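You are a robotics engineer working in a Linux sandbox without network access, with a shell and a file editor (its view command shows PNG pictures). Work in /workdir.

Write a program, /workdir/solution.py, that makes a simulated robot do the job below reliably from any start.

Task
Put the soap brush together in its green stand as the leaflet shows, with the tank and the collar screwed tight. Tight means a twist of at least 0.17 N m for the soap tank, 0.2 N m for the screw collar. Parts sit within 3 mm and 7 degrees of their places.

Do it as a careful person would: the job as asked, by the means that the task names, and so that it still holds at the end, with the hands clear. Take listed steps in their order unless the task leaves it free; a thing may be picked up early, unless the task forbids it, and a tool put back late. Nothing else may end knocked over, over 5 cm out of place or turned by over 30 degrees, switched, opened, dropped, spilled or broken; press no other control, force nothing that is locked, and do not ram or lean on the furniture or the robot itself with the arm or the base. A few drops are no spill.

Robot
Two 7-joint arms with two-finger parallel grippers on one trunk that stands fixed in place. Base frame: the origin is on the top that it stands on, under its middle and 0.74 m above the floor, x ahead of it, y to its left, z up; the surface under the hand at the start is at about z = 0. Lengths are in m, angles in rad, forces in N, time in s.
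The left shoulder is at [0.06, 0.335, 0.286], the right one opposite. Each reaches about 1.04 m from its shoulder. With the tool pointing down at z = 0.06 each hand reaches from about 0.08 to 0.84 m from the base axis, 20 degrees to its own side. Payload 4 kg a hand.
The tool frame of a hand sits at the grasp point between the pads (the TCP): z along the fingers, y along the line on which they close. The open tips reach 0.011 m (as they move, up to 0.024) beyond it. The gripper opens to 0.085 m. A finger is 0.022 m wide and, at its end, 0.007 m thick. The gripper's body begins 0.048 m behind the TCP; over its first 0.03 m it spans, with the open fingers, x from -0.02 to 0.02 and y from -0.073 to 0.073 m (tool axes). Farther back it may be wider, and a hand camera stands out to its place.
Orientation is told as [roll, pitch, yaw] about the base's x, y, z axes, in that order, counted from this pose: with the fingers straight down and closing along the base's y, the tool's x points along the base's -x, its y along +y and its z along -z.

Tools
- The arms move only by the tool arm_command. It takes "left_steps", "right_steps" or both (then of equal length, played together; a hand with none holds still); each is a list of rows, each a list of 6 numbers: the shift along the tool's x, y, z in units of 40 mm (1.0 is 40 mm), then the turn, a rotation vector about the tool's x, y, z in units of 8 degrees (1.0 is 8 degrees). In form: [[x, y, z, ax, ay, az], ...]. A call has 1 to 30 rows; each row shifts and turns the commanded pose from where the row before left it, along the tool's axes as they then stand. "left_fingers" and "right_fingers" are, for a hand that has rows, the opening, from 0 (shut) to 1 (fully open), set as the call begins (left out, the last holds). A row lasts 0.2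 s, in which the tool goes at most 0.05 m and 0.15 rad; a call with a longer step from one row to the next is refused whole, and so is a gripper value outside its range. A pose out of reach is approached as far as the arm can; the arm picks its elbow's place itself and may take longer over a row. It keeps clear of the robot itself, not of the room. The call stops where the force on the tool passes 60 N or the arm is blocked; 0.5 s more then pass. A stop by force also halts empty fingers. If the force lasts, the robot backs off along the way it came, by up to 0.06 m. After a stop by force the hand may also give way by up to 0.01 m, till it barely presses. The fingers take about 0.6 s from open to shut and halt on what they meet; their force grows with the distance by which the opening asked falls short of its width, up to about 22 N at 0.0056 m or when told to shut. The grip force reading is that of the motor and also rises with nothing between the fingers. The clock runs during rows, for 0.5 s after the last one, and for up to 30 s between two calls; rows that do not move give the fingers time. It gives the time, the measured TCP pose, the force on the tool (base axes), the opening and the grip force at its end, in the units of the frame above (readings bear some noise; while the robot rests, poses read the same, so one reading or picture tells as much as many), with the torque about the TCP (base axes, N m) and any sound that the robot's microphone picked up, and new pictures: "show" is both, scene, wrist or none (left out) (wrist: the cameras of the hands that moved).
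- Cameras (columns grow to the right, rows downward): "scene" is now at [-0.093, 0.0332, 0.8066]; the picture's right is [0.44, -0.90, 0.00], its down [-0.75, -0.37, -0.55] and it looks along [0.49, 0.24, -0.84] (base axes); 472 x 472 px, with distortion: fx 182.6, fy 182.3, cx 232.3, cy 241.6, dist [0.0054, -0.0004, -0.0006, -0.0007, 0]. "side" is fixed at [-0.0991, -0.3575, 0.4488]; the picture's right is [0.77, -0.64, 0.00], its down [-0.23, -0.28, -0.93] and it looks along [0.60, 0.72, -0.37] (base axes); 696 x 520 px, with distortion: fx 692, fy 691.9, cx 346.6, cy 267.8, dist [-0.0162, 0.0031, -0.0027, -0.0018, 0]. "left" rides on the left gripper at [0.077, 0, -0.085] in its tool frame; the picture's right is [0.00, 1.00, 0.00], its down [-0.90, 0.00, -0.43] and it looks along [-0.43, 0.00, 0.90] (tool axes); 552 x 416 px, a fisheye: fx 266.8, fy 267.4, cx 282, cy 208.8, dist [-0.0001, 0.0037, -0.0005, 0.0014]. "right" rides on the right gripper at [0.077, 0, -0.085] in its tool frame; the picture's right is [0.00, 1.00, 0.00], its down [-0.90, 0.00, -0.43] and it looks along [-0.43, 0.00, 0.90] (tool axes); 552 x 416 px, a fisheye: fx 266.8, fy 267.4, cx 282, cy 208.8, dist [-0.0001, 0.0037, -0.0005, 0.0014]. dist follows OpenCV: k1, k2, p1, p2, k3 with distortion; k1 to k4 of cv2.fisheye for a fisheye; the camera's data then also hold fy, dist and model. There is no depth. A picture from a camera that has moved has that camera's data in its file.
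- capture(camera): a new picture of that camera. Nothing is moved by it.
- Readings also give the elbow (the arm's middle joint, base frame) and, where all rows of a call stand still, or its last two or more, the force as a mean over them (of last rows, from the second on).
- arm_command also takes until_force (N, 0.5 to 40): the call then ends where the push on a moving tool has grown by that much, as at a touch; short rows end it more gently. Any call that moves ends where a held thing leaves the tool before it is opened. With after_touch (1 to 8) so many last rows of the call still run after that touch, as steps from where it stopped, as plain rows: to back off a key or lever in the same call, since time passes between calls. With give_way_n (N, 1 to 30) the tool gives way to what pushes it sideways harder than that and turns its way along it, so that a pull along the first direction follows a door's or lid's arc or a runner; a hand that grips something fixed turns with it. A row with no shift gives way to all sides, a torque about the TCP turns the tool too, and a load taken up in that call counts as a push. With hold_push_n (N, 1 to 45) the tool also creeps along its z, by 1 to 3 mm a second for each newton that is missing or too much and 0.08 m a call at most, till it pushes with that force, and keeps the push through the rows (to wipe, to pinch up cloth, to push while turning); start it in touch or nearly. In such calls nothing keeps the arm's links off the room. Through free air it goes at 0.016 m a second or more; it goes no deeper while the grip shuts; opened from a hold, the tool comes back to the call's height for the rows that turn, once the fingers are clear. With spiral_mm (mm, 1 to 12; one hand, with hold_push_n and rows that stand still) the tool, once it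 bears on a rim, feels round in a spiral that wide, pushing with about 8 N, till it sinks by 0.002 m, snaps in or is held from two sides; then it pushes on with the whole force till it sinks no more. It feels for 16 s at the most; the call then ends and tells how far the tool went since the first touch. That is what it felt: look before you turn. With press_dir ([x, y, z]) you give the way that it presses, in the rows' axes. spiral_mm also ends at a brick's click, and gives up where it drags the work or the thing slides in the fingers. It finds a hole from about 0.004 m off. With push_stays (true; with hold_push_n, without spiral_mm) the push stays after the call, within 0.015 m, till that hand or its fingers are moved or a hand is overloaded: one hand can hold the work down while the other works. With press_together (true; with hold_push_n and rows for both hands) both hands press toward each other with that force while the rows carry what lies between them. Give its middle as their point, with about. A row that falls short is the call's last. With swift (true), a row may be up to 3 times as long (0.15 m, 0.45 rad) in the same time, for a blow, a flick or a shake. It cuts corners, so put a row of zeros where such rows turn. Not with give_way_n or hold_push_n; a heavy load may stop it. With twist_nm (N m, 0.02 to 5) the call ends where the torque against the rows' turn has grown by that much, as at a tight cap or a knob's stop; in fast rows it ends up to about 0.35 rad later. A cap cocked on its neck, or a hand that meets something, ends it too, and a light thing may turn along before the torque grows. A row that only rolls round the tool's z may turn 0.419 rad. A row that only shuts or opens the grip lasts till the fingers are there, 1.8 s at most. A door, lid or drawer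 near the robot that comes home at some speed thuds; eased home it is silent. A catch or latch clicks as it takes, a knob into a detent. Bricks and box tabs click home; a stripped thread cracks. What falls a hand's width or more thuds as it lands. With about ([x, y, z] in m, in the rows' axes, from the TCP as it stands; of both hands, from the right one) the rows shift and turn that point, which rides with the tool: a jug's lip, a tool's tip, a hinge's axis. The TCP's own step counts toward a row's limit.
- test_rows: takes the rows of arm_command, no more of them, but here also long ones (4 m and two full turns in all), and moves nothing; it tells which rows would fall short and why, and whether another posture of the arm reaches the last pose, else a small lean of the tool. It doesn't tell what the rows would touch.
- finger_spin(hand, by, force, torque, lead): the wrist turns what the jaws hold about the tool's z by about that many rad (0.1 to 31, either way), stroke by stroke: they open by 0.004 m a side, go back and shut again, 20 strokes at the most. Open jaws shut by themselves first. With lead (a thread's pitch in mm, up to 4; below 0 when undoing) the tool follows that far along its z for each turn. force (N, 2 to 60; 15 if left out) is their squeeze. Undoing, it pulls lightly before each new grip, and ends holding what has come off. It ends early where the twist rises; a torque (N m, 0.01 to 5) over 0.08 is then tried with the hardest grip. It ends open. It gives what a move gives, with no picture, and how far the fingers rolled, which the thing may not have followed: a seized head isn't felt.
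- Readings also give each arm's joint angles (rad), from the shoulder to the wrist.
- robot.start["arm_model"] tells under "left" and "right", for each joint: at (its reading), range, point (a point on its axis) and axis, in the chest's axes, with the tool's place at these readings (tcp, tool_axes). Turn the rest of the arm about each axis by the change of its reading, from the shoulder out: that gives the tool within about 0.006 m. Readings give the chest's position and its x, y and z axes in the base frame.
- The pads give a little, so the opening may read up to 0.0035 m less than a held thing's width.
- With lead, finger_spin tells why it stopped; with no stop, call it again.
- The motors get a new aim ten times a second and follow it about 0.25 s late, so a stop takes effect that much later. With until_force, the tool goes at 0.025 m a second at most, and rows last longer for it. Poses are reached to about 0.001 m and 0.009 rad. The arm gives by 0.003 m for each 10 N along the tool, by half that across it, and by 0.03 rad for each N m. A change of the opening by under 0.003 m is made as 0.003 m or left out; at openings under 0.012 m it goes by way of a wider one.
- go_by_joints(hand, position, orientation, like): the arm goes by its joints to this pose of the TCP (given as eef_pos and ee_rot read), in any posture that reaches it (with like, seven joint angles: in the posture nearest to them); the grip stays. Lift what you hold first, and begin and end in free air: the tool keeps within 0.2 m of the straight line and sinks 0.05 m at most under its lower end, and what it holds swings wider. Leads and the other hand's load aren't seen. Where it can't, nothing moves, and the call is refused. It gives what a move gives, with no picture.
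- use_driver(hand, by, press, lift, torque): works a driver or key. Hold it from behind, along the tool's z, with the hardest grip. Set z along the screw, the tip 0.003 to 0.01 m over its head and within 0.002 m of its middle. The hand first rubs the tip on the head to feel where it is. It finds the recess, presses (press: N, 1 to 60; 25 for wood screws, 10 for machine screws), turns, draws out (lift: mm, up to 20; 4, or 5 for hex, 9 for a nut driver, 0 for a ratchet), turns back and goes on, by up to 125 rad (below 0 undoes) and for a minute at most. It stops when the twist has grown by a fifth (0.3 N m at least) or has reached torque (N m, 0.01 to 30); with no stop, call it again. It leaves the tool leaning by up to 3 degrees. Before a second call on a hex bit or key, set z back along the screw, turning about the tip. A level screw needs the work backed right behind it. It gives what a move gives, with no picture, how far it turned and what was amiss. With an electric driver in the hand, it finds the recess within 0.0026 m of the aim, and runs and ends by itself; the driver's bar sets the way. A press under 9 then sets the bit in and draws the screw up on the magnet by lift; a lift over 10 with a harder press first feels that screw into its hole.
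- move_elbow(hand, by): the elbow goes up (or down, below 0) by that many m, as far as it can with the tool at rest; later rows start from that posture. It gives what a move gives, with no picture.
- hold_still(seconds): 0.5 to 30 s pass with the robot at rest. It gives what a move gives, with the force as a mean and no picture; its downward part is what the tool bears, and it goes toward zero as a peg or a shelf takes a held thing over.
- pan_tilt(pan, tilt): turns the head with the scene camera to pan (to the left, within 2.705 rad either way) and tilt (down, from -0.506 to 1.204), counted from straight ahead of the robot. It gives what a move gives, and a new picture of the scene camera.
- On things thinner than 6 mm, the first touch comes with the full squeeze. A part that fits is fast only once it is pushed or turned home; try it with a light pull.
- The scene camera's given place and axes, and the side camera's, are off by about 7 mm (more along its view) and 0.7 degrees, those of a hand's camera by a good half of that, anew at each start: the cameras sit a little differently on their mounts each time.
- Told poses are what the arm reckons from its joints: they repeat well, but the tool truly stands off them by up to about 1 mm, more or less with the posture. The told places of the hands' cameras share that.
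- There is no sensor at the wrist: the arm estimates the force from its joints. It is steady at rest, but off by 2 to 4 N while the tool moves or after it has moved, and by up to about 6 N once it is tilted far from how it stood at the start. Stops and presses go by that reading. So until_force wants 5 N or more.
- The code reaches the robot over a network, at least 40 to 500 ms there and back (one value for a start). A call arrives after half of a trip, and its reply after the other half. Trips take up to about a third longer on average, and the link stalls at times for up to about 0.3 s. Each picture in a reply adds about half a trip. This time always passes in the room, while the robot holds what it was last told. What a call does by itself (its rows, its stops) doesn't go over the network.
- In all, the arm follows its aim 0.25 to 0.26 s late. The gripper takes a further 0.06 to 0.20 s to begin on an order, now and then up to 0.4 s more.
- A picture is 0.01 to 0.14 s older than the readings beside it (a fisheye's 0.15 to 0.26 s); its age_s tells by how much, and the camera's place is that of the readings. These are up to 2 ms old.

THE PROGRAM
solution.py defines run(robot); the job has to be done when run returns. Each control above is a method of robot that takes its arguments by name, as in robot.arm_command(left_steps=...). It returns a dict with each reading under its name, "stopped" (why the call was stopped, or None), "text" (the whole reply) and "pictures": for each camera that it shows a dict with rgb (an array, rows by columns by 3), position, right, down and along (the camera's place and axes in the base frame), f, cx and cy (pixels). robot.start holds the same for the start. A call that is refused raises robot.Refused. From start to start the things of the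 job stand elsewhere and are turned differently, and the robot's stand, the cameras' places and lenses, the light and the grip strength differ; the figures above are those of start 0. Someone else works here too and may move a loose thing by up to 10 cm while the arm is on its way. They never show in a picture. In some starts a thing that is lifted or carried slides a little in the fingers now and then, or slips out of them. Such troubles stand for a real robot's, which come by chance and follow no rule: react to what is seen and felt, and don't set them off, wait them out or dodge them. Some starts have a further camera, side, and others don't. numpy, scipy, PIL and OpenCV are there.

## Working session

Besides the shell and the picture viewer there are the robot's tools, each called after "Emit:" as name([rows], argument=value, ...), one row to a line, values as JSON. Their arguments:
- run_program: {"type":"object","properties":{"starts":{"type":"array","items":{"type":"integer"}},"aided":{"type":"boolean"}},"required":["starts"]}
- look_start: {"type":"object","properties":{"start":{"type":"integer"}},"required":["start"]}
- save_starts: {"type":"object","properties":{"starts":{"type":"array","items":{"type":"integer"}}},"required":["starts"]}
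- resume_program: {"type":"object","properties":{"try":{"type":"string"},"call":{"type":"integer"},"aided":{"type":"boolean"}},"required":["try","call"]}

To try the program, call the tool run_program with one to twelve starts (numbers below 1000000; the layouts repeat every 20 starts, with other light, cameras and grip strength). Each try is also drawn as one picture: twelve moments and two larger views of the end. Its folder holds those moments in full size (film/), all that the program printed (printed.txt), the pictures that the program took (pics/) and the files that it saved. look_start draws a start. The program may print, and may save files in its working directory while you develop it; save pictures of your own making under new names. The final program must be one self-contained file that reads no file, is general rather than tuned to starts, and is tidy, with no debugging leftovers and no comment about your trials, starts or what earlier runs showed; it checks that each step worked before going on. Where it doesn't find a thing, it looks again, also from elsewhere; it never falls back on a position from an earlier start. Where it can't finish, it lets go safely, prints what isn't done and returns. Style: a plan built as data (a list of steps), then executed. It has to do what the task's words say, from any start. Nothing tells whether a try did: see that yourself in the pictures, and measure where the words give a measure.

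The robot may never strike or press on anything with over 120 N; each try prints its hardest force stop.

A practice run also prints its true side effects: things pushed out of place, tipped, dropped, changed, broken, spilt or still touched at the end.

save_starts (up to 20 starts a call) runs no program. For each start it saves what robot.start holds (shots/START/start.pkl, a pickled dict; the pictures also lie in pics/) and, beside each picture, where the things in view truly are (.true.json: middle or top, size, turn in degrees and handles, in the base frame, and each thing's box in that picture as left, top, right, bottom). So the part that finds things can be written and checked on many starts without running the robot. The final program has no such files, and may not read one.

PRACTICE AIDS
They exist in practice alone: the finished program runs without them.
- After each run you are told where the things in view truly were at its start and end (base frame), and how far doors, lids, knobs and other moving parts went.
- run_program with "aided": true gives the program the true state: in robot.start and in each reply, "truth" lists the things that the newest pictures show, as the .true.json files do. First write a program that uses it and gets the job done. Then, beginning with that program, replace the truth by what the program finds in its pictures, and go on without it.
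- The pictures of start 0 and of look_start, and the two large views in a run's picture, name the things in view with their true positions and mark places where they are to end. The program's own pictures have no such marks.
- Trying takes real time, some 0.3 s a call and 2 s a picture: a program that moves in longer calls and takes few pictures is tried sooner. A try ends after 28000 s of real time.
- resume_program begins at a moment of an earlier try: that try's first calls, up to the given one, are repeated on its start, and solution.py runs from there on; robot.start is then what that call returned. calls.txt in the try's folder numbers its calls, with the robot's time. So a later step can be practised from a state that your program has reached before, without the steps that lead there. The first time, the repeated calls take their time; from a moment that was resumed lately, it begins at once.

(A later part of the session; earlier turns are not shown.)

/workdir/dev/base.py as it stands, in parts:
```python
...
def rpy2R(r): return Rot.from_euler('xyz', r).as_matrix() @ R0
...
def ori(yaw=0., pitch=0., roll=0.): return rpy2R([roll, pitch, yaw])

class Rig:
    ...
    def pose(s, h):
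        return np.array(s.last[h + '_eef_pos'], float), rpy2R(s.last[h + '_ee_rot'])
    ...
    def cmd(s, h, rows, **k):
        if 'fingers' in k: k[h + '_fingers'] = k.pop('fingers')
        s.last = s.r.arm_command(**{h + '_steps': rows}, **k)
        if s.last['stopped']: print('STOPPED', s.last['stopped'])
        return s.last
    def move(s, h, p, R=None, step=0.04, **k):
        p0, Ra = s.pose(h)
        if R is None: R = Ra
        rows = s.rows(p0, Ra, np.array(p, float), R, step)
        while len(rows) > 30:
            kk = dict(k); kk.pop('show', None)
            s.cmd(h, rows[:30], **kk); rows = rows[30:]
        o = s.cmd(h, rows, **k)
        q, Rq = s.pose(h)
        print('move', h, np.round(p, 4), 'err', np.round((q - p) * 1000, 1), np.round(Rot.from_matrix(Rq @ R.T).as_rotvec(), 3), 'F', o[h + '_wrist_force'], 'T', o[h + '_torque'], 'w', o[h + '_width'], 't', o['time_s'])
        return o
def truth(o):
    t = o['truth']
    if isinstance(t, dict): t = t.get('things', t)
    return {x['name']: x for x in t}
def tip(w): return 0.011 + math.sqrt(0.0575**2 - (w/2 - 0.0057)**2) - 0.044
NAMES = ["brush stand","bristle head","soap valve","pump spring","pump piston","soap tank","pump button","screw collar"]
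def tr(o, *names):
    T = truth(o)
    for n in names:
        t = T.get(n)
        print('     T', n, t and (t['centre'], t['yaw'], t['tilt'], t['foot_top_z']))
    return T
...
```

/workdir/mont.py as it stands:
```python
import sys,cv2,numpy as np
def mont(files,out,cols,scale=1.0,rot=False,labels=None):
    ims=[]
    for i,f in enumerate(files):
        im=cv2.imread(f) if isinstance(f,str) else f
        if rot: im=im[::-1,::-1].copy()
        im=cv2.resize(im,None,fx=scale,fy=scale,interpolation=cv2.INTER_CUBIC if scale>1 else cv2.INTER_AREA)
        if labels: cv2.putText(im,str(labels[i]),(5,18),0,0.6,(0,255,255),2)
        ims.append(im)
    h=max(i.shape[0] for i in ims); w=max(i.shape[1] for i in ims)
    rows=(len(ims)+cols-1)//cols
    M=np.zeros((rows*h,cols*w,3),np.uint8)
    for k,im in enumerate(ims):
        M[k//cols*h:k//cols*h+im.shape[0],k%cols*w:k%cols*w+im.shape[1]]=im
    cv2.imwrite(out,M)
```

View /workdir/v/a.png

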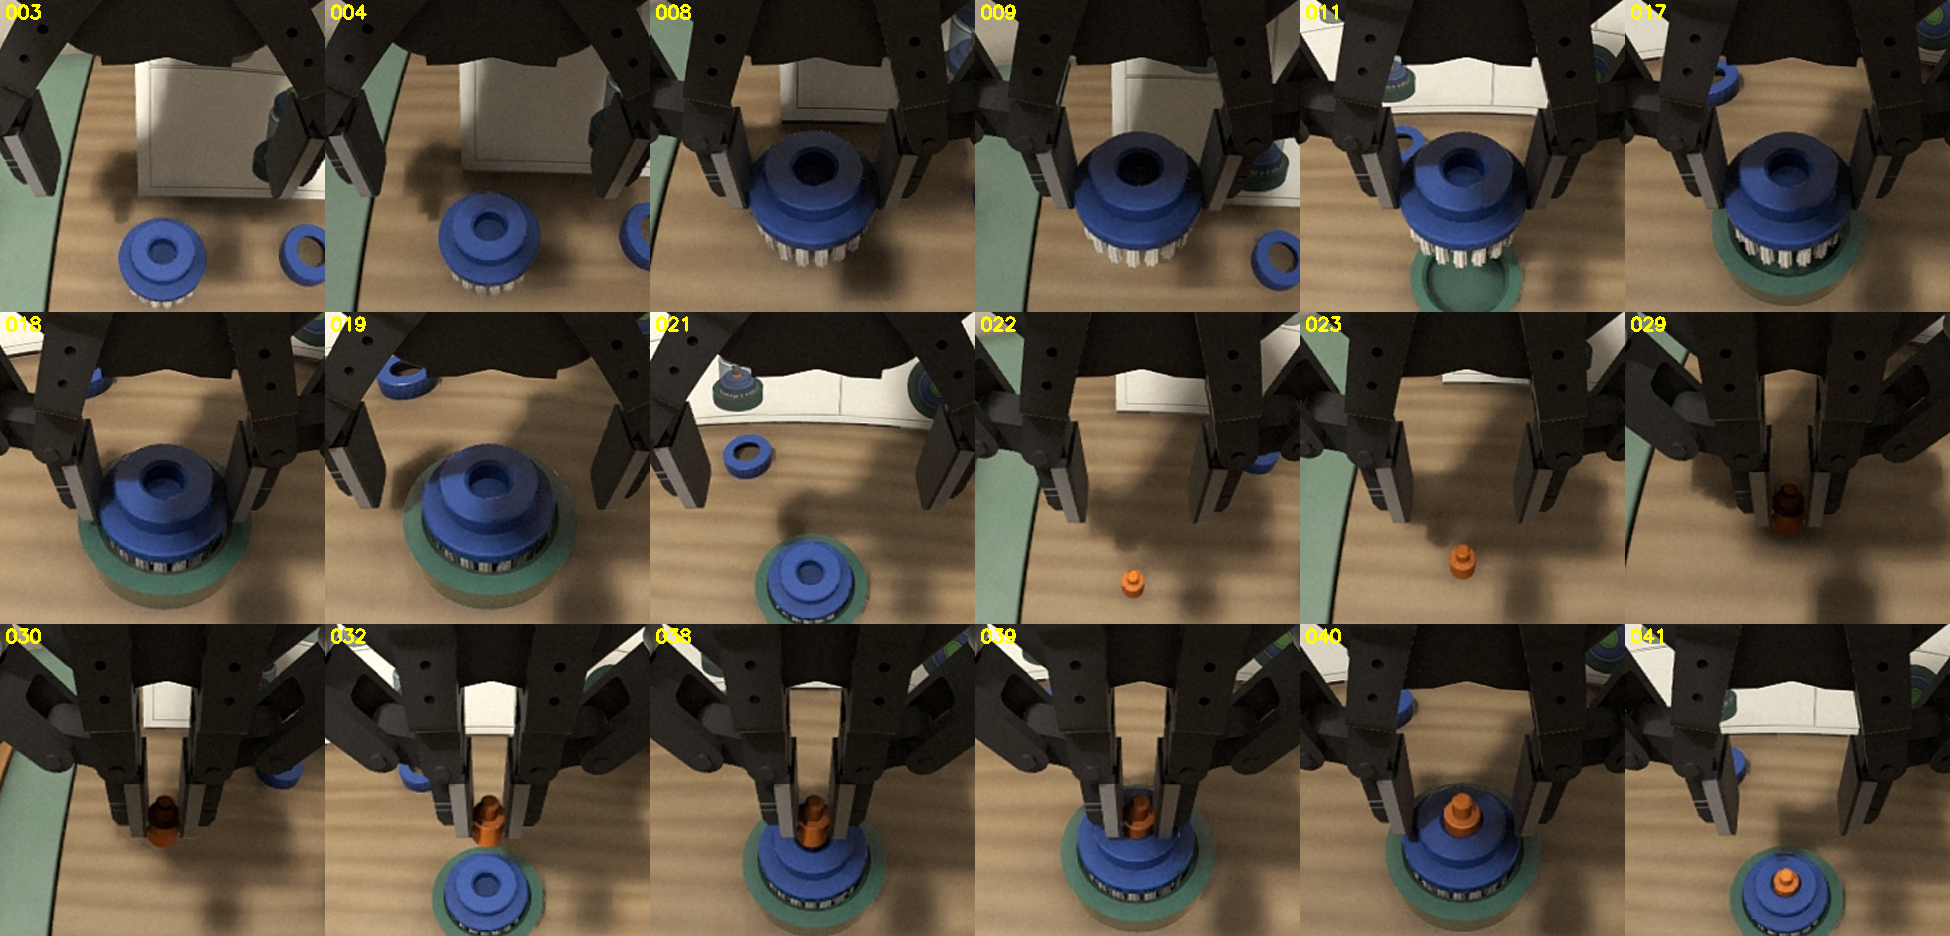

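```bash
cd /workdir; cat > t1.py <<'E'
exec(open('dev/base.py').read())
np.set_printoptions(precision=4,suppress=True,linewidth=200)
for s in range(20):
    d=pickle.load(open(f'shots/{s}/start.pkl','rb'))
    for h in ('left','right'):
        p=np.array(d[h+'_eef_pos']);R=rpy2R(d[h+'_ee_rot']);c=d['pictures'][h]
        print(s,h[0],R.T@(c['position']-p)*1000,R.T@c['right'],R.T@c['along'],c['f'],c['fy'],c['cx'],c['cy'],c['dist'],c['rgb'].shape, (np.array(d['arm_model'][h]['tcp'])+d['chest position']-p)*1000)
E
python3 t1.py
cat > dev/e4.py <<'E'
def run(robot):
    g = Rig(robot); h = 'left'
    o = robot.capture(camera='right'); T = truth(o)
    print(o.keys())
    T.update(truth(robot.capture(camera='left')))
    def pick(n, w, tipz, op, cl=0.):
        c = T[n]['centre']
        o = g.move(h, [c[0], c[1], 0.14], ori(), show='wrist', fingers=op)
        T.update(truth(o)); c = T[n]['centre']
        o = g.move(h, [c[0], c[1], 0.085], ori(), show='wrist')
        T.update(truth(o)); c = T[n]['centre']
        g.move(h, np.array([c[0], c[1], tipz + tip(w)]), ori(), step=0.02)
        o = g.cmd(h, [[0]*6]*2, fingers=cl, show='wrist')
        print('GRIP', n, o[h+'_width'], o[h+'_finger_force']); tr(o, n)
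        o = g.move(h, [c[0], c[1], 0.17], ori(), show='wrist'); tr(o, n)
    def place(n, z0, depth, op, rel=True):
        c = T['brush stand']['centre']
        o = g.move(h, [c[0], c[1], 0.17], ori(), show='wrist'); T.update(tr(o, n, 'brush stand')); c = T['brush stand']['centre']
        o = g.move(h, np.array([c[0], c[1], z0]), ori(), step=0.02, show='wrist'); tr(o, n)
        for i in range(4):
            o = g.move(h, [c[0], c[1], z0 - depth*(i+1)/4], ori(), step=0.002, until_force=6, show='wrist'); tr(o, n)
            if o['stopped']: break
        if rel:
            o = g.cmd(h, [[0]*6]*2, fingers=op, show='wrist'); tr(o, n)
            o = g.move(h, [c[0], c[1], 0.17], ori(), show='wrist'); T.update(tr(o, *NAMES))
    pick('pump spring', 0.014, 0.012, 0.5)
    place('pump spring', 0.012 + tip(0.014) + 0.062, 0.012, 0.5)
    pick('pump piston', 0.019, 0.002, 0.5)
    place('pump piston', 0.002 + tip(0.019) + 0.080, 0.012, 0.5)
    pick('soap tank', 0.052, 0.02, 1.0)
    place('soap tank', 0.02 + tip(0.052) + 0.07, 0.04, 1.0, rel=False)
E
cat dev/base.py dev/e4.py > solution.py
```

```text
0 l [ 78.4  -0.9 -85.4] [-0.0003  1.     -0.0003] [-0.4301  0.0001  0.9027] 266.8 267.4 282.0 208.8 [-0.0001  0.0037 -0.0005  0.0014] (416, 552, 3) [-0.4 -0.2  0. ]
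0 r [ 76.9     -1.1292 -85.4024] [0.     1.     0.0006] [-0.4304 -0.0005  0.9026] 266.8 267.4 282.0 208.8 [-0.0001  0.0037 -0.0005  0.0014] (416, 552, 3) [-0.1  0.  -0.1]
1 l [ 77.2624   1.215  -85.1075] [-0.0013  1.      0.0008] [-0.4294 -0.0012  0.9031] 266.8 267.4 282.0 208.8 [-0.0001  0.0037 -0.0005  0.0014] (416, 552, 3) [ 0.  -0.2  0.1]
1 r [ 77.5986   0.7552 -85.1   ] [-0.0012  1.      0.0003] [-0.43   -0.0009  0.9028] 266.8 267.4 282.0 208.8 [-0.0001  0.0037 -0.0005  0.0014] (416, 552, 3) [ 0.  -0.1  0.2]
2 l [ 78.7   0.2 -85.2] [-0.0003  1.     -0.0004] [-0.4303  0.0002  0.9027] 266.8 267.4 282.0 208.8 [-0.0001  0.0037 -0.0005  0.0014] (416, 552, 3) [-0.2  0.1 -0.1]
2 r [ 77.7  -0.7 -85.3] [-0.0005  1.      0.    ] [-0.43   -0.0002  0.9029] 266.8 267.4 282.0 208.8 [-0.0001  0.0037 -0.0005  0.0014] (416, 552, 3) [0.  0.1 0. ]
3 l [ 75.4853  -0.4    -85.2246] [0.0002 1.     0.0008] [-0.4318 -0.0007  0.902 ] 266.8 267.4 282.0 208.8 [-0.0001  0.0037 -0.0005  0.0014] (416, 552, 3) [ 0.2 -0.4  0. ]
3 r [ 75.7   0.5 -85.3] [0.0004 1.     0.    ] [-0.4312  0.0001  0.9023] 266.8 267.4 282.0 208.8 [-0.0001  0.0037 -0.0005  0.0014] (416, 552, 3) [ 0.2 -0.2  0. ]
4 l [ 77.9  -0.2 -85.3] [-0.0019  1.      0.0003] [-0.4307 -0.0011  0.9025] 266.8 267.4 282.0 208.8 [-0.0001  0.0037 -0.0005  0.0014] (416, 552, 3) [0.  0.1 0.2]
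4 r [ 77.1  -0.5 -85.1] [-0.0018  1.      0.0002] [-0.4308 -0.001   0.9024] 266.8 267.4 282.0 208.8 [-0.0001  0.0037 -0.0005  0.0014] (416, 552, 3) [ 0.2  0.3 -0.1]
5 l [ 75.9706  -0.7295 -85.2499] [-0.0007  1.     -0.0006] [-0.4321  0.0003  0.9018] 266.8 267.4 282.0 208.8 [-0.0001  0.0037 -0.0005  0.0014] (416, 552, 3) [-0.2 -0.1  0.1]
5 r [ 75.8996  -0.2518 -85.3   ] [ 0.0009  1.     -0.0021] [-0.4314  0.0023  0.9022] 266.8 267.4 282.0 208.8 [-0.0001  0.0037 -0.0005  0.0014] (416, 552, 3) [0. 0. 0.]
6 l [ 78.5  -0.4 -85.2] [-0.0001  1.     -0.0014] [-0.4308  0.0012  0.9025] 266.8 267.4 282.0 208.8 [-0.0001  0.0037 -0.0005  0.0014] (416, 552, 3) [ 0.1 -0.2  0. ]
6 r [ 77.6835  -0.9552 -85.2224] [ 0.0013  1.     -0.0002] [-0.4307  0.0009  0.9025] 266.8 267.4 282.0 208.8 [-0.0001  0.0037 -0.0005  0.0014] (416, 552, 3) [-0.1 -0.2 -0.1]
7 l [ 77.0296   1.5705 -85.2513] [-0.      1.     -0.0013] [-0.4309  0.0012  0.9025] 266.8 267.4 282.0 208.8 [-0.0001  0.0037 -0.0005  0.0014] (416, 552, 3) [ 0.  -0.1 -0.2]
7 r [ 77.6   0.9 -85.1] [ 0.0001  1.     -0.0006] [-0.432   0.0006  0.9019] 266.8 267.4 282.0 208.8 [-0.0001  0.0037 -0.0005  0.0014] (416, 552, 3) [ 0.  -0.2 -0.1]
8 l [ 77.1   1.6 -85.1] [0.0015 1.     0.0001] [-0.4315  0.0005  0.9021] 266.8 267.4 282.0 208.8 [-0.0001  0.0037 -0.0005  0.0014] (416, 552, 3) [-0.1  0.1  0. ]
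8 r [ 77.5   0.6 -85.4] [ 0.0009  1.     -0.001 ] [-0.4313  0.0013  0.9022] 266.8 267.4 282.0 208.8 [-0.0001  0.0037 -0.0005  0.0014] (416, 552, 3) [0.  0.1 0.2]
9 l [ 77.7  -0.4 -85. ] [0.     1.     0.0003] [-0.4297 -0.0002  0.903 ] 266.8 267.4 282.0 208.8 [-0.0001  0.0037 -0.0005  0.0014] (416, 552, 3) [0. 0. 0.]
9 r [ 76.9  -0.9 -85.1] [-0.0006  1.      0.0006] [-0.4299 -0.0009  0.9029] 266.8 267.4 282.0 208.8 [-0.0001  0.0037 -0.0005  0.0014] (416, 552, 3) [-0.1 -0.2  0.1]
10 l [ 76.    0.9 -84.9] [0.0004 1.     0.0001] [-0.4306  0.0001  0.9026] 266.8 267.4 282.0 208.8 [-0.0001  0.0037 -0.0005  0.0014] (416, 552, 3) [ 0.  -0.2 -0.3]
10 r [ 76.7   1.2 -85.1] [-0.0003  1.      0.0001] [-0.4306 -0.0003  0.9026] 266.8 267.4 282.0 208.8 [-0.0001  0.0037 -0.0005  0.0014] (416, 552, 3) [ 0.  -0.2 -0.1]
11 l [ 76.6329  -1.2464 -84.9534] [-0.0005  1.     -0.0009] [-0.4308  0.0006  0.9025] 266.8 267.4 282.0 208.8 [-0.0001  0.0037 -0.0005  0.0014] (416, 552, 3) [-0.1  0.  -0.2]
11 r [ 75.9303  -0.1478 -85.152 ] [-0.0002  1.     -0.0003] [-0.4305  0.0002  0.9026] 266.8 267.4 282.0 208.8 [-0.0001  0.0037 -0.0005  0.0014] (416, 552, 3) [-0.1  0.2  0. ]
12 l [ 76.1305  -0.2868 -84.852 ] [-0.0001  1.      0.0006] [-0.4321 -0.0005  0.9019] 266.8 267.4 282.0 208.8 [-0.0001  0.0037 -0.0005  0.0014] (416, 552, 3) [-0.1  0.  -0. ]
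12 r [ 76.1   0.3 -85.2] [0.001  1.     0.0001] [-0.4316  0.0004  0.9021] 266.8 267.4 282.0 208.8 [-0.0001  0.0037 -0.0005  0.0014] (416, 552, 3) [0.1 0.  0.3]
13 l [ 77.1292  -1.4    -85.4544] [ 0.0018  1.     -0.0002] [-0.4281  0.0009  0.9037] 266.8 267.4 282.0 208.8 [-0.0001  0.0037 -0.0005  0.0014] (416, 552, 3) [-0.3 -0.1 -0.2]
13 r [ 76.3687  -0.9223 -84.9458] [ 0.0029  1.     -0.0006] [-0.4297  0.0019  0.9029] 266.8 267.4 282.0 208.8 [-0.0001  0.0037 -0.0005  0.0014] (416, 552, 3) [-0.2  0.  -0.4]
14 l [ 76.3   1.1 -85.4] [-0.0011  1.     -0.001 ] [-0.4315  0.0004  0.9021] 266.8 267.4 282.0 208.8 [-0.0001  0.0037 -0.0005  0.0014] (416, 552, 3) [ 0.  -0.1  0.2]
14 r [ 77.1   0.8 -84.8] [-0.0017  1.     -0.0012] [-0.4316  0.0004  0.9021] 266.8 267.4 282.0 208.8 [-0.0001  0.0037 -0.0005  0.0014] (416, 552, 3) [0. 0. 0.]
15 l [ 75.529    0.5144 -85.5518] [0.0008 1.     0.0003] [-0.4307  0.      0.9025] 266.8 267.4 282.0 208.8 [-0.0001  0.0037 -0.0005  0.0014] (416, 552, 3) [-0.  -0.1  0. ]
15 r [ 76.6   1.  -85.4] [0.0002 1.     0.0005] [-0.4308 -0.0005  0.9025] 266.8 267.4 282.0 208.8 [-0.0001  0.0037 -0.0005  0.0014] (416, 552, 3) [-0.1  0.  -0.1]
16 l [ 75.5002  -0.049  -85.2   ] [-0.      1.      0.0006] [-0.4311 -0.0006  0.9023] 266.8 267.4 282.0 208.8 [-0.0001  0.0037 -0.0005  0.0014] (416, 552, 3) [0.3 0.  0.1]
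16 r [ 75.6696   0.6    -84.7488] [-0.      1.      0.0007] [-0.4327 -0.0006  0.9015] 266.8 267.4 282.0 208.8 [-0.0001  0.0037 -0.0005  0.0014] (416, 552, 3) [ 0.3 -0.2 -0. ]
17 l [ 76.1032  -1.5478 -85.4   ] [-0.0017  1.      0.0012] [-0.4306 -0.0019  0.9025] 266.8 267.4 282.0 208.8 [-0.0001  0.0037 -0.0005  0.0014] (416, 552, 3) [ 0.  -0.5 -0. ]
17 r [ 75.6  -0.6 -85.4] [-0.0003  1.      0.0018] [-0.4299 -0.0018  0.9028] 266.8 267.4 282.0 208.8 [-0.0001  0.0037 -0.0005  0.0014] (416, 552, 3) [ 0.  -0.4  0. ]
18 l [ 75.5149   1.2    -85.1756] [ 0.0009  1.     -0.0011] [-0.4301  0.0015  0.9027] 266.8 267.4 282.0 208.8 [-0.0001  0.0037 -0.0005  0.0014] (416, 552, 3) [ 0.2  0.  -0.2]
18 r [ 77.    0.9 -85.4] [ 0.0011  1.     -0.0007] [-0.4307  0.0011  0.9025] 266.8 267.4 282.0 208.8 [-0.0001  0.0037 -0.0005  0.0014] (416, 552, 3) [ 0.  -0.1 -0.1]
19 l [ 75.8702  -0.6701 -85.0473] [ 0.001   1.     -0.0016] [-0.4303  0.0019  0.9026] 266.8 267.4 282.0 208.8 [-0.0001  0.0037 -0.0005  0.0014] (416, 552, 3) [0.  0.1 0.1]
19 r [ 77.8843  -0.1    -84.2222] [0.0002 1.     0.    ] [-0.4303  0.0001  0.9027] 266.8 267.4 282.0 208.8 [-0.0001  0.0037 -0.0005  0.0014] (416, 552, 3) [0. 0. 0.]
```

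Emit:
resume_program(try="004_start3", call=34, aided=true)

```text
start 3: the program ran to its end; ended at 95 s after 36 calls; force stops 0; side effects: sb spring is still touched; picture: runs/005_start3/film.png
truly, at the start (base frame, m): brush stand middle [0.364, 0.137, 0.011], turned 129.0 degrees; bristle head middle [0.482, 0.302, 0.019], turned 69.0 degrees; soap valve middle [0.367, 0.303, 0.013], turned -83.0 degrees; pump spring middle [0.269, 0.08, 0.013], turned -114.0 degrees; pump piston middle [0.243, 0.19, 0.014], turned -60.0 degrees; pump button middle [0.443, -0.129, 0.01], turned -62.0 degrees; soap tank middle [0.271, 0.006, 0.026], turned 73.0 degrees; screw collar middle [0.491, 0.196, 0.007], turned 78.0 degrees; caddy divider middle [0.328, -0.193, 0.081], turned 0.0 degrees; olive slice middle [0.411, 0.51, 0.021], turned -90.0 degrees; salami slice middle [0.329, 0.51, 0.021], turned -90.0 degrees; serving board middle [0.429, 0.51, 0.005], turned -90.0 degrees; leaflet middle [0.637, 0.11, 0.133], turned -90.0 degrees; plate hoop middle [0.328, -0.223, 0.052], turned -90.0 degrees; garlic dip middle [0.494, 0.545, 0.024], turned -90.0 degrees; pesto dip middle [0.534, 0.475, 0.024], turned -90.0 degrees
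truly, at the end (base frame, m): brush stand middle [0.364, 0.137, 0.011], turned 129.0 degrees; bristle head middle [0.364, 0.137, 0.025], turned 78.0 degrees; soap valve middle [0.364, 0.138, 0.046], turned -82.0 degrees; pump spring middle [0.365, 0.137, 0.063], turned -113.0 degrees; pump piston middle [0.243, 0.19, 0.014], turned -60.0 degrees; pump button middle [0.443, -0.129, 0.01], turned -62.0 degrees; soap tank middle [0.271, 0.006, 0.026], turned 73.0 degrees; screw collar middle [0.491, 0.196, 0.007], turned 78.0 degrees; caddy divider middle [0.328, -0.193, 0.081], turned 0.0 degrees; plate hoop middle [0.328, -0.253, 0.052], turned -90.0 degrees; plate hoop middle [0.328, -0.223, 0.052], turned -90.0 degrees; plate hoop middle [0.328, -0.283, 0.052], turned -90.0 degrees; plate hoop middle [0.328, -0.313, 0.052], turned -90.0 degrees; plate hoop middle [0.328, -0.343, 0.052], turned -90.0 degrees; leaflet middle [0.637, 0.11, 0.133], turned -90.0 degrees; plate hoop middle [0.328, -0.373, 0.052], turned -90.0 degrees
] w 0.0 t 77.1
     T pump piston ([0.243, 0.19, 0.014], -60.0, 0, [0.0, 0.028])
     T pump piston ([0.243, 0.19, 0.014], -60.0, 0, [0.0, 0.028])
move left [0.364 0.137 0.17 ] err [-1.2  0.4 -0.5] [-0.    -0.003 -0.002] F [-1.7, -1.5, -0.2] T [0.34, -0.27, -0.01] w 0.0429 t 79.7
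     T brush stand ([0.364, 0.137, 0.011], 129.0, 0, [0.0, 0.022])
     T bristle head ([0.364, 0.137, 0.025], 78.0, 0, [0.006, 0.044])
     T soap valve ([0.364, 0.138, 0.047], -82.0, 0, [0.034, 0.059])
     T pump spring ([0.365, 0.138, 0.063], -113.0, 0, [0.05, 0.076])
     T pump piston ([0.243, 0.19, 0.014], -60.0, 0, [0.0, 0.028])
     T soap tank ([0.271, 0.006, 0.026], 73.0, 0, [0.0, 0.052])
     T pump button ([0.443, -0.129, 0.01], -62.0, 0, [0.0, 0.02])
     T screw collar ([0.491, 0.196, 0.007], 78.0, 0, [0.0, 0.014])
move left [0.271 0.006 0.14 ] err [ 0.6 -0.5  0.5] [ 0.002 -0.001 -0.002] F [-0.7, -0.5, 2.2] T [0.08, 0.07, -0.05] w 0.0851 t 83.5
move left [0.271 0.006 0.085] err [ 0.9 -0.4 55.7] [-0.004  0.    -0.002] F [-0.3, -0.1, 2.3] T [0.02, 0.13, -0.02] w 0.0851 t 84.4
move left [0.271  0.006  0.0408] err [ 0.9 -0.4 99.9] [-0.004  0.    -0.002] F [-0.2, -0.1, 2.2] T [0.04, 0.14, -0.02] w 0.0851 t 85.3
GRIP soap tank 0.0 34.5
     T soap tank ([0.271, 0.006, 0.026], 73.0, 0, [0.0, 0.052])
move left [0.271 0.006 0.17 ] err [0.3 0.5 0.2] [0.005 0.003 0.009] F [-0.1, -1.0, 1.5] T [0.23, 0.11, -0.09] w 0.0 t 88.5
     T soap tank ([0.271, 0.006, 0.026], 73.0, 0, [0.0, 0.052])
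move left [0.364 0.137 0.17 ] err [ 1.  -0.9 -0.7] [-0.007  0.003 -0.002] F [-2.3, -2.2, 1.5] T [0.36, -0.13, 0.06] w 0.0 t 90.2
     T soap tank ([0.271, 0.006, 0.026], 73.0, 0, [0.0, 0.052])
     T brush stand ([0.364, 0.137, 0.011], 129.0, 0, [0.0, 0.022])
move left [0.364  0.137  0.1108] err [-0.5  0.3 -0.3] [ 0.002 -0.003 -0.002] F [0.0, -2.0, 2.0] T [0.25, 0.06, 0.07] w 0.0 t 91.5
     T soap tank ([0.271, 0.006, 0.026], 73.0, 0, [0.0, 0.052])
move left [0.364  0.137  0.1008] err [0.3 0.2 0.6] [ 0.     0.003 -0.002] F [-0.2, -1.2, 1.0] T [0.1, 0.09, 0.11] w 0.0 t 93.2
     T soap tank ([0.271, 0.006, 0.026], 73.0, 0, [0.0, 0.052])
STOPPED stopped in row 4 (left hand): the force on the tool changed by as much as was asked; the commanded pose now lies on the row's line, as far along as the tool got
move left [0.364  0.137  0.0908] err [ 1.1 -0.2  8.8] [ 0.     0.003 -0.002] F [0.3, -0.3, 3.5] T [-0.02, 0.17, 0.14] w 0.0 t 94.8
     T soap tank ([0.271, 0.006, 0.026], 73.0, 0, [0.0, 0.052])
```

```bash
cd /workdir; cat runs/005_start3/printed.txt | head -70; cat runs/005_start3/calls.txt | tail -40 | head -20; python3 -c "
from mont import *
import glob
fs=sorted(glob.glob('runs/005_start3/pics/*left.png'))[1:]
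mont([cv2.imread(f)[150:400,150:410] for f in fs[:18]],'v/a.png',6,1.25,rot=True,labels=[f[-12:-9] for f in fs])
"
```

```text
dict_keys(['stopped', 'text', 'taken', 'truth', 'pictures'])
move left [0.269 0.08  0.14 ] err [ 0.   0.1 -0.3] [ 0.002 -0.007  0.002] F [-0.3, 1.1, 2.5] T [0.06, 0.11, 0.01] w 0.0429 t 45.6
move left [0.269 0.08  0.085] err [-0.1  0.   0.3] [0.003 0.003 0.002] F [0.3, 0.9, 1.3] T [-0.19, 0.09, 0.12] w 0.0429 t 46.7
move left [0.269  0.08   0.0365] err [-0.3 -0.4 -0.4] [0.003 0.003 0.002] F [-0.5, 0.1, 1.4] T [0.0, 0.13, 0.13] w 0.0429 t 48.0
GRIP pump spring 0.0129 42.9
     T pump spring ([0.269, 0.08, 0.013], -113.0, 0, [0.0, 0.026])
move left [0.269 0.08  0.17 ] err [-0.7  0.   0.1] [ 0.001  0.003 -0.   ] F [0.6, -0.8, -0.6] T [0.11, 0.23, 0.03] w 0.0129 t 51.0
     T pump spring ([0.268, 0.08, 0.147], -113.0, 0, [0.134, 0.16])
move left [0.364 0.137 0.17 ] err [0.9 0.3 0. ] [-0.002  0.002  0.   ] F [-1.4, -0.1, -0.2] T [0.07, -0.06, -0.16] w 0.0129 t 52.3
     T pump spring ([0.365, 0.138, 0.147], -113.0, 0, [0.134, 0.16])
     T brush stand ([0.364, 0.137, 0.011], 129.0, 0, [0.0, 0.022])
move left [0.364  0.137  0.0985] err [ 0.   0.1 -0.6] [-0.     0.002  0.002] F [1.3, -0.9, 1.5] T [0.05, 0.38, 0.24] w 0.0129 t 53.8
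     T pump spring ([0.364, 0.137, 0.075], -113.0, 0, [0.062, 0.088])
move left [0.364  0.137  0.0955] err [ 0.  -0.6  0.3] [ 0.    -0.009  0.   ] F [1.0, -0.8, 2.3] T [0.09, 0.31, 0.24] w 0.0129 t 54.9
     T pump spring ([0.364, 0.137, 0.073], -113.0, 1, [0.06, 0.086])
move left [0.364  0.137  0.0925] err [-0.2  0.3  0.3] [-0.002  0.002  0.   ] F [1.0, -0.4, 0.4] T [0.1, 0.14, 0.21] w 0.0129 t 56.1
     T pump spring ([0.364, 0.137, 0.07], -113.0, 0, [0.057, 0.083])
move left [0.364  0.137  0.0895] err [-0.3  0.4  0.1] [-0.002  0.002  0.   ] F [-0.5, -0.8, 0.4] T [0.13, -0.07, 0.28] w 0.0129 t 57.2
     T pump spring ([0.364, 0.137, 0.067], -113.0, 0, [0.054, 0.08])
move left [0.364  0.137  0.0865] err [ 0.9 -0.2 -0.6] [-0.002  0.002  0.   ] F [0.1, -1.1, 0.1] T [0.33, 0.09, 0.28] w 0.0129 t 58.3
     T pump spring ([0.365, 0.137, 0.063], -113.0, 0, [0.05, 0.076])
     T pump spring ([0.364, 0.137, 0.063], -113.0, 0, [0.05, 0.076])
move left [0.364 0.137 0.17 ] err [-0.9 -0.4  0. ] [-0.    -0.005 -0.005] F [0.1, 0.1, 2.1] T [0.17, 0.15, -0.15] w 0.0429 t 61.1
     T brush stand ([0.364, 0.137, 0.011], 129.0, 0, [0.0, 0.022])
     T bristle head ([0.364, 0.137, 0.025], 78.0, 0, [0.006, 0.044])
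     T soap valve ([0.364, 0.137, 0.047], -82.0, 0, [0.034, 0.059])
     T pump spring ([0.364, 0.137, 0.063], -113.0, 0, [0.05, 0.076])
     T pump piston ([0.243, 0.19, 0.014], -60.0, 0, [0.0, 0.028])
     T soap tank ([0.271, 0.006, 0.026], 73.0, 0, [0.0, 0.052])
     T pump button ([0.443, -0.129, 0.01], -62.0, 0, [0.0, 0.02])
     T screw collar ([0.491, 0.196, 0.007], 78.0, 0, [0.0, 0.014])
move left [0.243 0.19  0.14 ] err [-0.6  0.   0. ] [-0.     0.002  0.002] F [-0.6, 1.5, 1.3] T [-0.04, 0.03, 0.05] w 0.0429 t 62.6
move left [0.243 0.19  0.085] err [1.  0.2 0.7] [0.005 0.007 0.004] F [-2.6, -0.1, 1.5] T [0.26, -0.3, 0.07] w 0.0429 t 63.8
move left [0.243  0.19   0.0264] err [ 1.9 -0.7 30. ] [ 0.006  0.003 -0.005] F [0.0, -1.4, 0.0] T [0.2, 0.16, 0.24] w 0.0429 t 66.8
GRIP pump piston 0.0 32.7
     T pump piston ([0.243, 0.19, 0.014], -60.0, 0, [0.0, 0.028])
move left [0.243 0.19  0.17 ] err [ 0.1 -0.5 -0.7] [-0.004 -0.     0.005] F [0.5, -0.3, 1.9] T [0.06, 0.14, 0.0] w 0.0 t 70.3
     T pump piston ([0.243, 0.19, 0.014], -60.0, 0, [0.0, 0.028])
move left [0.364 0.137 0.17 ] err [-0.2 -0.4 -0.3] [ 0.012  0.003 -0.003] F [-2.9, -0.9, -0.1] T [0.2, -0.25, -0.07] w 0.0 t 71.8
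     T pump piston ([0.243, 0.19, 0.014], -60.0, 0, [0.0, 0.028])
     T brush stand ([0.364, 0.137, 0.011], 129.0, 0, [0.0, 0.022])
move left [0.364  0.137  0.1064] err [ 0.6 -0.3  0.6] [ 0.     0.    -0.003] F [-0.4, -0.6, 2.4] T [0.08, 0.08, 0.18] w 0.0 t 73.3
     T pump piston ([0.243, 0.19, 0.014], -60.0, 0, [0.0, 0.028])
move left [0.364  0.137  0.1034] err [ 0.2 -0.7  0.1] [-0.008 -0.004  0.003] F [1.3, -0.5, 3.0] T [0.17, 0.32, 0.19] w 0.0 t 74.5
     T pump piston ([0.243, 0.19, 0.014], -60.0, 0, [0.0, 0.028])
move left [0.364  0.137  0.1004] err [-0.1  0.7  0.2] [ 0.002 -0.002  0.004] F [1.6, -1.2, 1.3] T [0.17, 0.38, 0.23] w 0.0 t 75.7
     T pump piston ([0.243, 0.19, 0.014], -60.0, 0, [0.0, 0.028])
STOPPED stopped in row 2 (left hand): the force on the tool changed by as much as was asked; the commanded pose now lies on the row's line, as far along as the tool got
move left [0.364  0.137  0.0974] err [0.3 0.2 2.4] [ 0.002 -0.001 -0.002] F [0.7, -1.2, 2.4] T [0.23, 0.49, 0.22] w 0.0 t 77.1
     T pump piston ([0.243, 0.19, 0.014], -60.0, 0, [0.0, 0.028])
     T pump piston ([0.243, 0.19, 0.014], -60.0, 0, [0.0, 0.028])
move left [0.364 0.137 0.17 ] err [-1.2  0.4 -0.5] [-0.    -0.003 -0.002] F [-1.7, -1.5, -0.2] T [0.34, -0.27, -0.01] w 0.0429 t 79.7
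     T brush stand ([0.364, 0.137, 0.011], 129.0, 0, [0.0, 0.022])
     T bristle head ([0.364, 0.137, 0.025], 78.0, 0, [0.006, 0.044])
     T soap valve ([0.364, 0.138, 0.047], -82.0, 0, [0.034, 0.059])
     T pump spring ([0.365, 0.138, 0.063], -113.0, 0, [0.05, 0.076])
     T pump piston ([0.243, 0.19, 0.014], -60.0, 0, [0.0, 0.028])
     T soap tank ([0.271, 0.006, 0.026], 73.0, 0, [0.0, 0.052])
     T pump button ([0.443, -0.129, 0.01], -62.0, 0, [0.0, 0.02])
     T screw collar ([0.491, 0.196, 0.007], 78.0, 0, [0.0, 0.014])
move left [0.271 0.006 0.14 ] err [ 0.6 -0.5  0.5] [ 0.002 -0.001 -0.002] F [-0.7, -0.5, 2.2] T [0.08, 0.07, -0.05] w 0.0851 t 83.5
move left [0.271 0.006 0.085] err [ 0.9 -0.4 55.7] [-0.004  0.    -0.002] F [-0.3, -0.1, 2.3] T [0.02, 0.13, -0.02] w 0.0851 t 84.4
move left [0.271  0.006  0.0408] err [ 0.9 -0.4 99.9] [-0.004  0.    -0.002] F [-0.2, -0.1, 2.2] T [0.04, 0.14, -0.02] w 0.0851 t 85.3
GRIP soap tank 0.0 34.5
     T soap tank ([0.271, 0.006, 0.026], 73.0, 0, [0.0, 0.052])
move left [0.271 0.006 0.17 ] err [0.3 0.5 0.2] [0.005 0.003 0.009] F [-0.1, -1.0, 1.5] T [0.23, 0.11, -0.09] w 0.0 t 88.5
     T soap tank ([0.271, 0.006, 0.026], 73.0, 0, [0.0, 0.052])
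move left [0.364 0.137 0.17 ] err [ 1.  -0.9 -0.7] [-0.007  0.003 -0.002] F [-2.3, -2.2, 1.5] T [0.36, -0.13, 0.06] w 0.0 t 90.2
     T soap tank ([0.271, 0.006, 0.026], 73.0, 0, [0.0, 0.052])
     T brush stand ([0.364, 0.137, 0.011], 129.0, 0, [0.0, 0.022])
31 39.0 s capture
32 41.4 s arm_command
33 42.7 s arm_command
34 43.8 s arm_command
35 44.0 s capture
36 44.2 s capture
37 45.6 s arm_command
38 46.7 s arm_command
39 48.0 s arm_command
40 49.5 s arm_command
41 51.0 s arm_command
42 52.3 s arm_command
43 53.8 s arm_command
44 54.9 s arm_command
45 56.1 s arm_command
46 57.2 s arm_command
47 58.3 s arm_command
48 59.8 s arm_command
49 61.1 s arm_command
50 62.6 s arm_command
```

View /workdir/v/a.png

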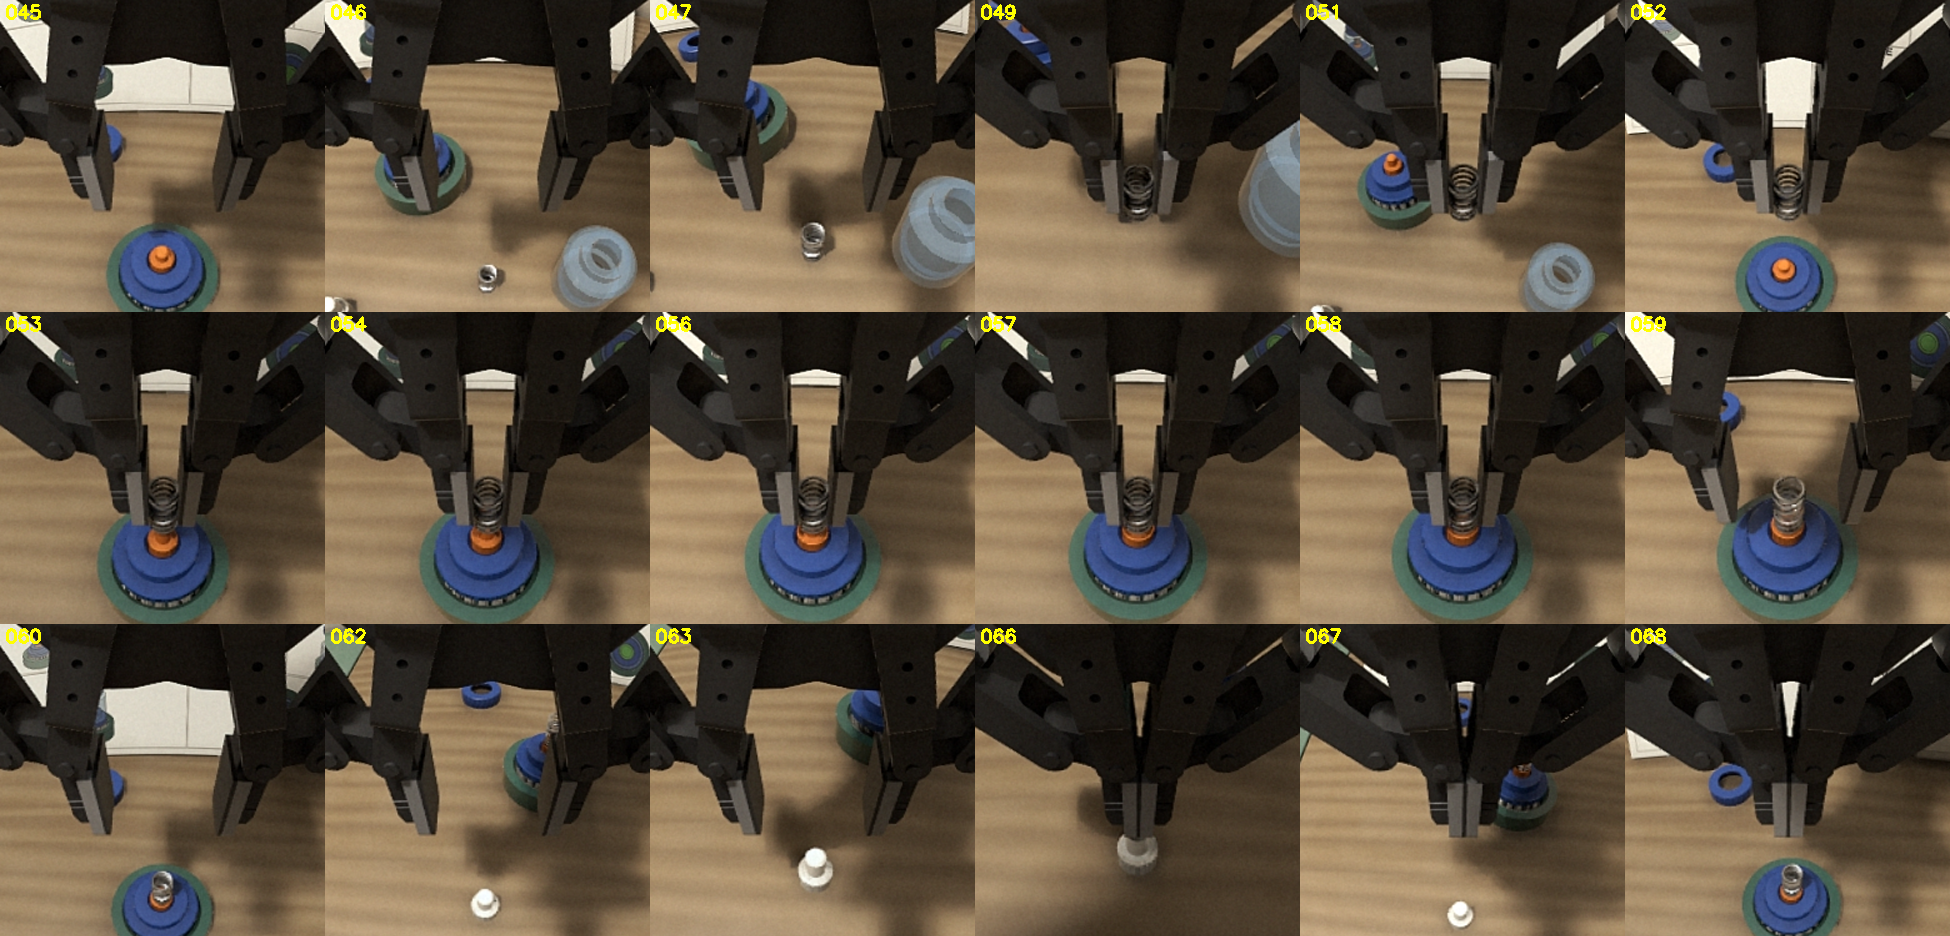

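```bash
cd /workdir; sed -i "s/'t', o\['time_s'\])/'t', o['time_s'], 'q', o[h + '_joint angles'], o[h + '_elbow'])/" dev/base.py
cat > dev/e5.py <<'E'
def run(robot):
    g = Rig(robot); h = 'left'
    def test(p, R):
        p0, Ra = g.pose(h)
        rv = Rot.from_matrix(Ra.T @ R).as_rotvec()
        print('TEST', p, robot.test_rows(**{h + '_steps': [[*map(float, Ra.T @ (np.array(p) - p0) / 0.04), *map(float, rv / math.radians(8))]]})['text'])
    o = g.move(h, [0.243, 0.19, 0.085], ori())
    test([0.243, 0.19, 0.026], ori())
    o = g.move(h, [0.243, 0.19, 0.05], ori()); print(o['text'])
    o = g.move(h, [0.243, 0.19, 0.03], ori()); print(o['text'])
    o = g.move(h, [0.243, 0.19, 0.14], ori())
    o = g.move(h, [0.271, 0.006, 0.14], ori())
    test([0.271, 0.006, 0.04], ori())
    o = g.move(h, [0.271, 0.006, 0.085], ori()); print(o['text'])
    g.last = o = robot.move_elbow(hand=h, by=0.2); print(o['text'])
    test([0.271, 0.006, 0.04], ori())
    o = g.move(h, [0.271, 0.006, 0.085], ori())
    o = g.move(h, [0.271, 0.006, 0.14], ori())
    g.last = o = robot.go_by_joints(hand=h, position=[0.243, 0.19, 0.14], orientation=[0, 0, 0], like=[0.67, 0.1, 0, 2.3, 0, 0.75, -2.45]); print(o['text'])
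    test([0.243, 0.19, 0.026], ori())
    for yaw in (-0.7, -1.57, -3.0):
        test([0.243, 0.19, 0.026], ori(yaw))
    test([0.2, 0.3, 0.026], ori())
    test([0.1, 0.1, 0.026], ori())
    test([0.13, 0.03, 0.026], ori())
    test([0.3, -0.12, 0.026], ori())
E
cat dev/base.py dev/e5.py > solution.py
```

```text
(no output)
```

Emit:
resume_program(try="005_start3", call=50, aided=true)

```text
start 3: the program ran to its end; ended at 83 s after 21 calls; force stops 0; side effects: none; picture: runs/006_start3/film.png
truly, at the start (base frame, m): brush stand middle [0.364, 0.137, 0.011], turned 129.0 degrees; bristle head middle [0.482, 0.302, 0.019], turned 69.0 degrees; soap valve middle [0.367, 0.303, 0.013], turned -83.0 degrees; pump spring middle [0.269, 0.08, 0.013], turned -114.0 degrees; pump piston middle [0.243, 0.19, 0.014], turned -60.0 degrees; pump button middle [0.443, -0.129, 0.01], turned -62.0 degrees; soap tank middle [0.271, 0.006, 0.026], turned 73.0 degrees; screw collar middle [0.491, 0.196, 0.007], turned 78.0 degrees; caddy divider middle [0.328, -0.193, 0.081], turned 0.0 degrees; olive slice middle [0.411, 0.51, 0.021], turned -90.0 degrees; salami slice middle [0.329, 0.51, 0.021], turned -90.0 degrees; serving board middle [0.429, 0.51, 0.005], turned -90.0 degrees; leaflet middle [0.637, 0.11, 0.133], turned -90.0 degrees; plate hoop middle [0.328, -0.223, 0.052], turned -90.0 degrees; garlic dip middle [0.494, 0.545, 0.024], turned -90.0 degrees; pesto dip middle [0.534, 0.475, 0.024], turned -90.0 degrees
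truly, at the end (base frame, m): brush stand middle [0.364, 0.137, 0.011], turned 129.0 degrees; bristle head middle [0.364, 0.137, 0.025], turned 78.0 degrees; soap valve middle [0.364, 0.137, 0.047], turned -82.0 degrees; pump spring middle [0.364, 0.137, 0.063], turned -113.0 degrees; pump piston middle [0.243, 0.19, 0.014], turned -60.0 degrees; pump button middle [0.443, -0.129, 0.01], turned -62.0 degrees; soap tank middle [0.271, 0.006, 0.026], turned 73.0 degrees; screw collar middle [0.491, 0.196, 0.007], turned 78.0 degrees; caddy divider middle [0.328, -0.193, 0.081], turned 0.0 degrees; plate hoop middle [0.328, -0.253, 0.052], turned -90.0 degrees; plate hoop middle [0.328, -0.223, 0.052], turned -90.0 degrees; plate hoop middle [0.328, -0.283, 0.052], turned -90.0 degrees; plate hoop middle [0.328, -0.313, 0.052], turned -90.0 degrees; plate hoop middle [0.328, -0.343, 0.052], turned -90.0 degrees; plate hoop middle [0.328, -0.373, 0.052], turned -90.0 degrees; hoop holder middle [0.328, -0.283, 0.026], turned -90.0 degrees
2, 0.35, 0.03] w 0.0429 t 76.6 q [1.733, 1.501, 2.149, 2.019, -1.227, 2.047, -2.749] [0.007, -0.087, 0.3099]
move left [0.271 0.006 0.14 ] err [-1.9 12.7 -0.3] [ 0.001 -0.002  0.   ] F [0.3, -0.2, 0.8] T [-0.02, 0.38, 0.02] w 0.0429 t 77.4 q [1.733, 1.501, 2.149, 2.019, -1.227, 2.047, -2.749] [0.007, -0.087, 0.3099]
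time_s: 81.8
left_eef_pos: [0.2433, 0.1896, 0.1404]
left_ee_rot: [0.002, 0.002, 0.003]
left_wrist_force: [0.2, -0.6, 1.4]
left_torque: [0.11, -0.03, 0.0]
left_width: 0.0429
left_finger_force: 0.1
left_joint angles: [1.871, 0.454, 1.634, 2.431, -0.621, 0.846, -2.93]
left_elbow: [0.0161, 0.1451, 0.6609]
right_eef_pos: [0.3001, -0.2498, 0.3]
right_ee_rot: [0.0, 0.0, 0.0]
right_wrist_force: [0.9, -0.2, -0.5]
right_torque: [0.1, 0.28, -0.04]
right_width: 0.0851
right_finger_force: 0.0
right_joint angles: [0.461, -0.115, 0.127, 1.99, 0.016, 1.265, 2.803]
right_elbow: [0.02, -0.356, 0.704]
chest position: [0.0001, -0.0001, 0.2858]
chest axes: [[1.0, 0.0, 0.0], [0.0, 1.0, 0.0], [0.0, 0.0, 1.0]]
head pan, tilt: [0.162, 0.92]
TEST [0.243, 0.19, 0.026] left hand would fall short: row 1 (row 1: joint 4, 7 at its end (1 is at the shoulder); short by 0.043 m and 0.0 rad; another posture of the arm reaches the last pose)
TEST [0.243, 0.19, 0.026] left hand would fall short: row 1 (row 1: joint 4, 7 at its end (1 is at the shoulder); short by 0.023 m and 0.14 rad; another posture of the arm reaches the last pose)
TEST [0.243, 0.19, 0.026] left hand would fall short: row 1 (row 1: joint 4, 7 at its end (1 is at the shoulder); short by 0.011 m and 0.14 rad; another posture of the arm reaches the last pose)
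TEST [0.243, 0.19, 0.026] every row is in reach
TEST [0.2, 0.3, 0.026] left hand would fall short: row 1 (row 1: joint 4, 7 at its end (1 is at the shoulder); short by 0.13 m and 0.0 rad; no clear posture reaches the last pose from here; it does with the tool turned by [-0.367, 0.367, 0.0] rad about the base axes)
TEST [0.1, 0.1, 0.026] left hand would fall short: row 1 (row 1: joint 4 at its end (1 is at the shoulder); short by 0.138 m and 0.0 rad; another posture of the arm reaches the last pose)
TEST [0.13, 0.03, 0.026] left hand would fall short: row 1 (row 1: the arm would meet the robot's body; short by 0.079 m and 0.0 rad; another posture of the arm reaches the last pose)
TEST [0.3, -0.12, 0.026] left hand would fall short: row 1 (row 1: the arm would meet the robot's body; short by 0.085 m and 0.0 rad; another posture of the arm reaches the last pose)
```

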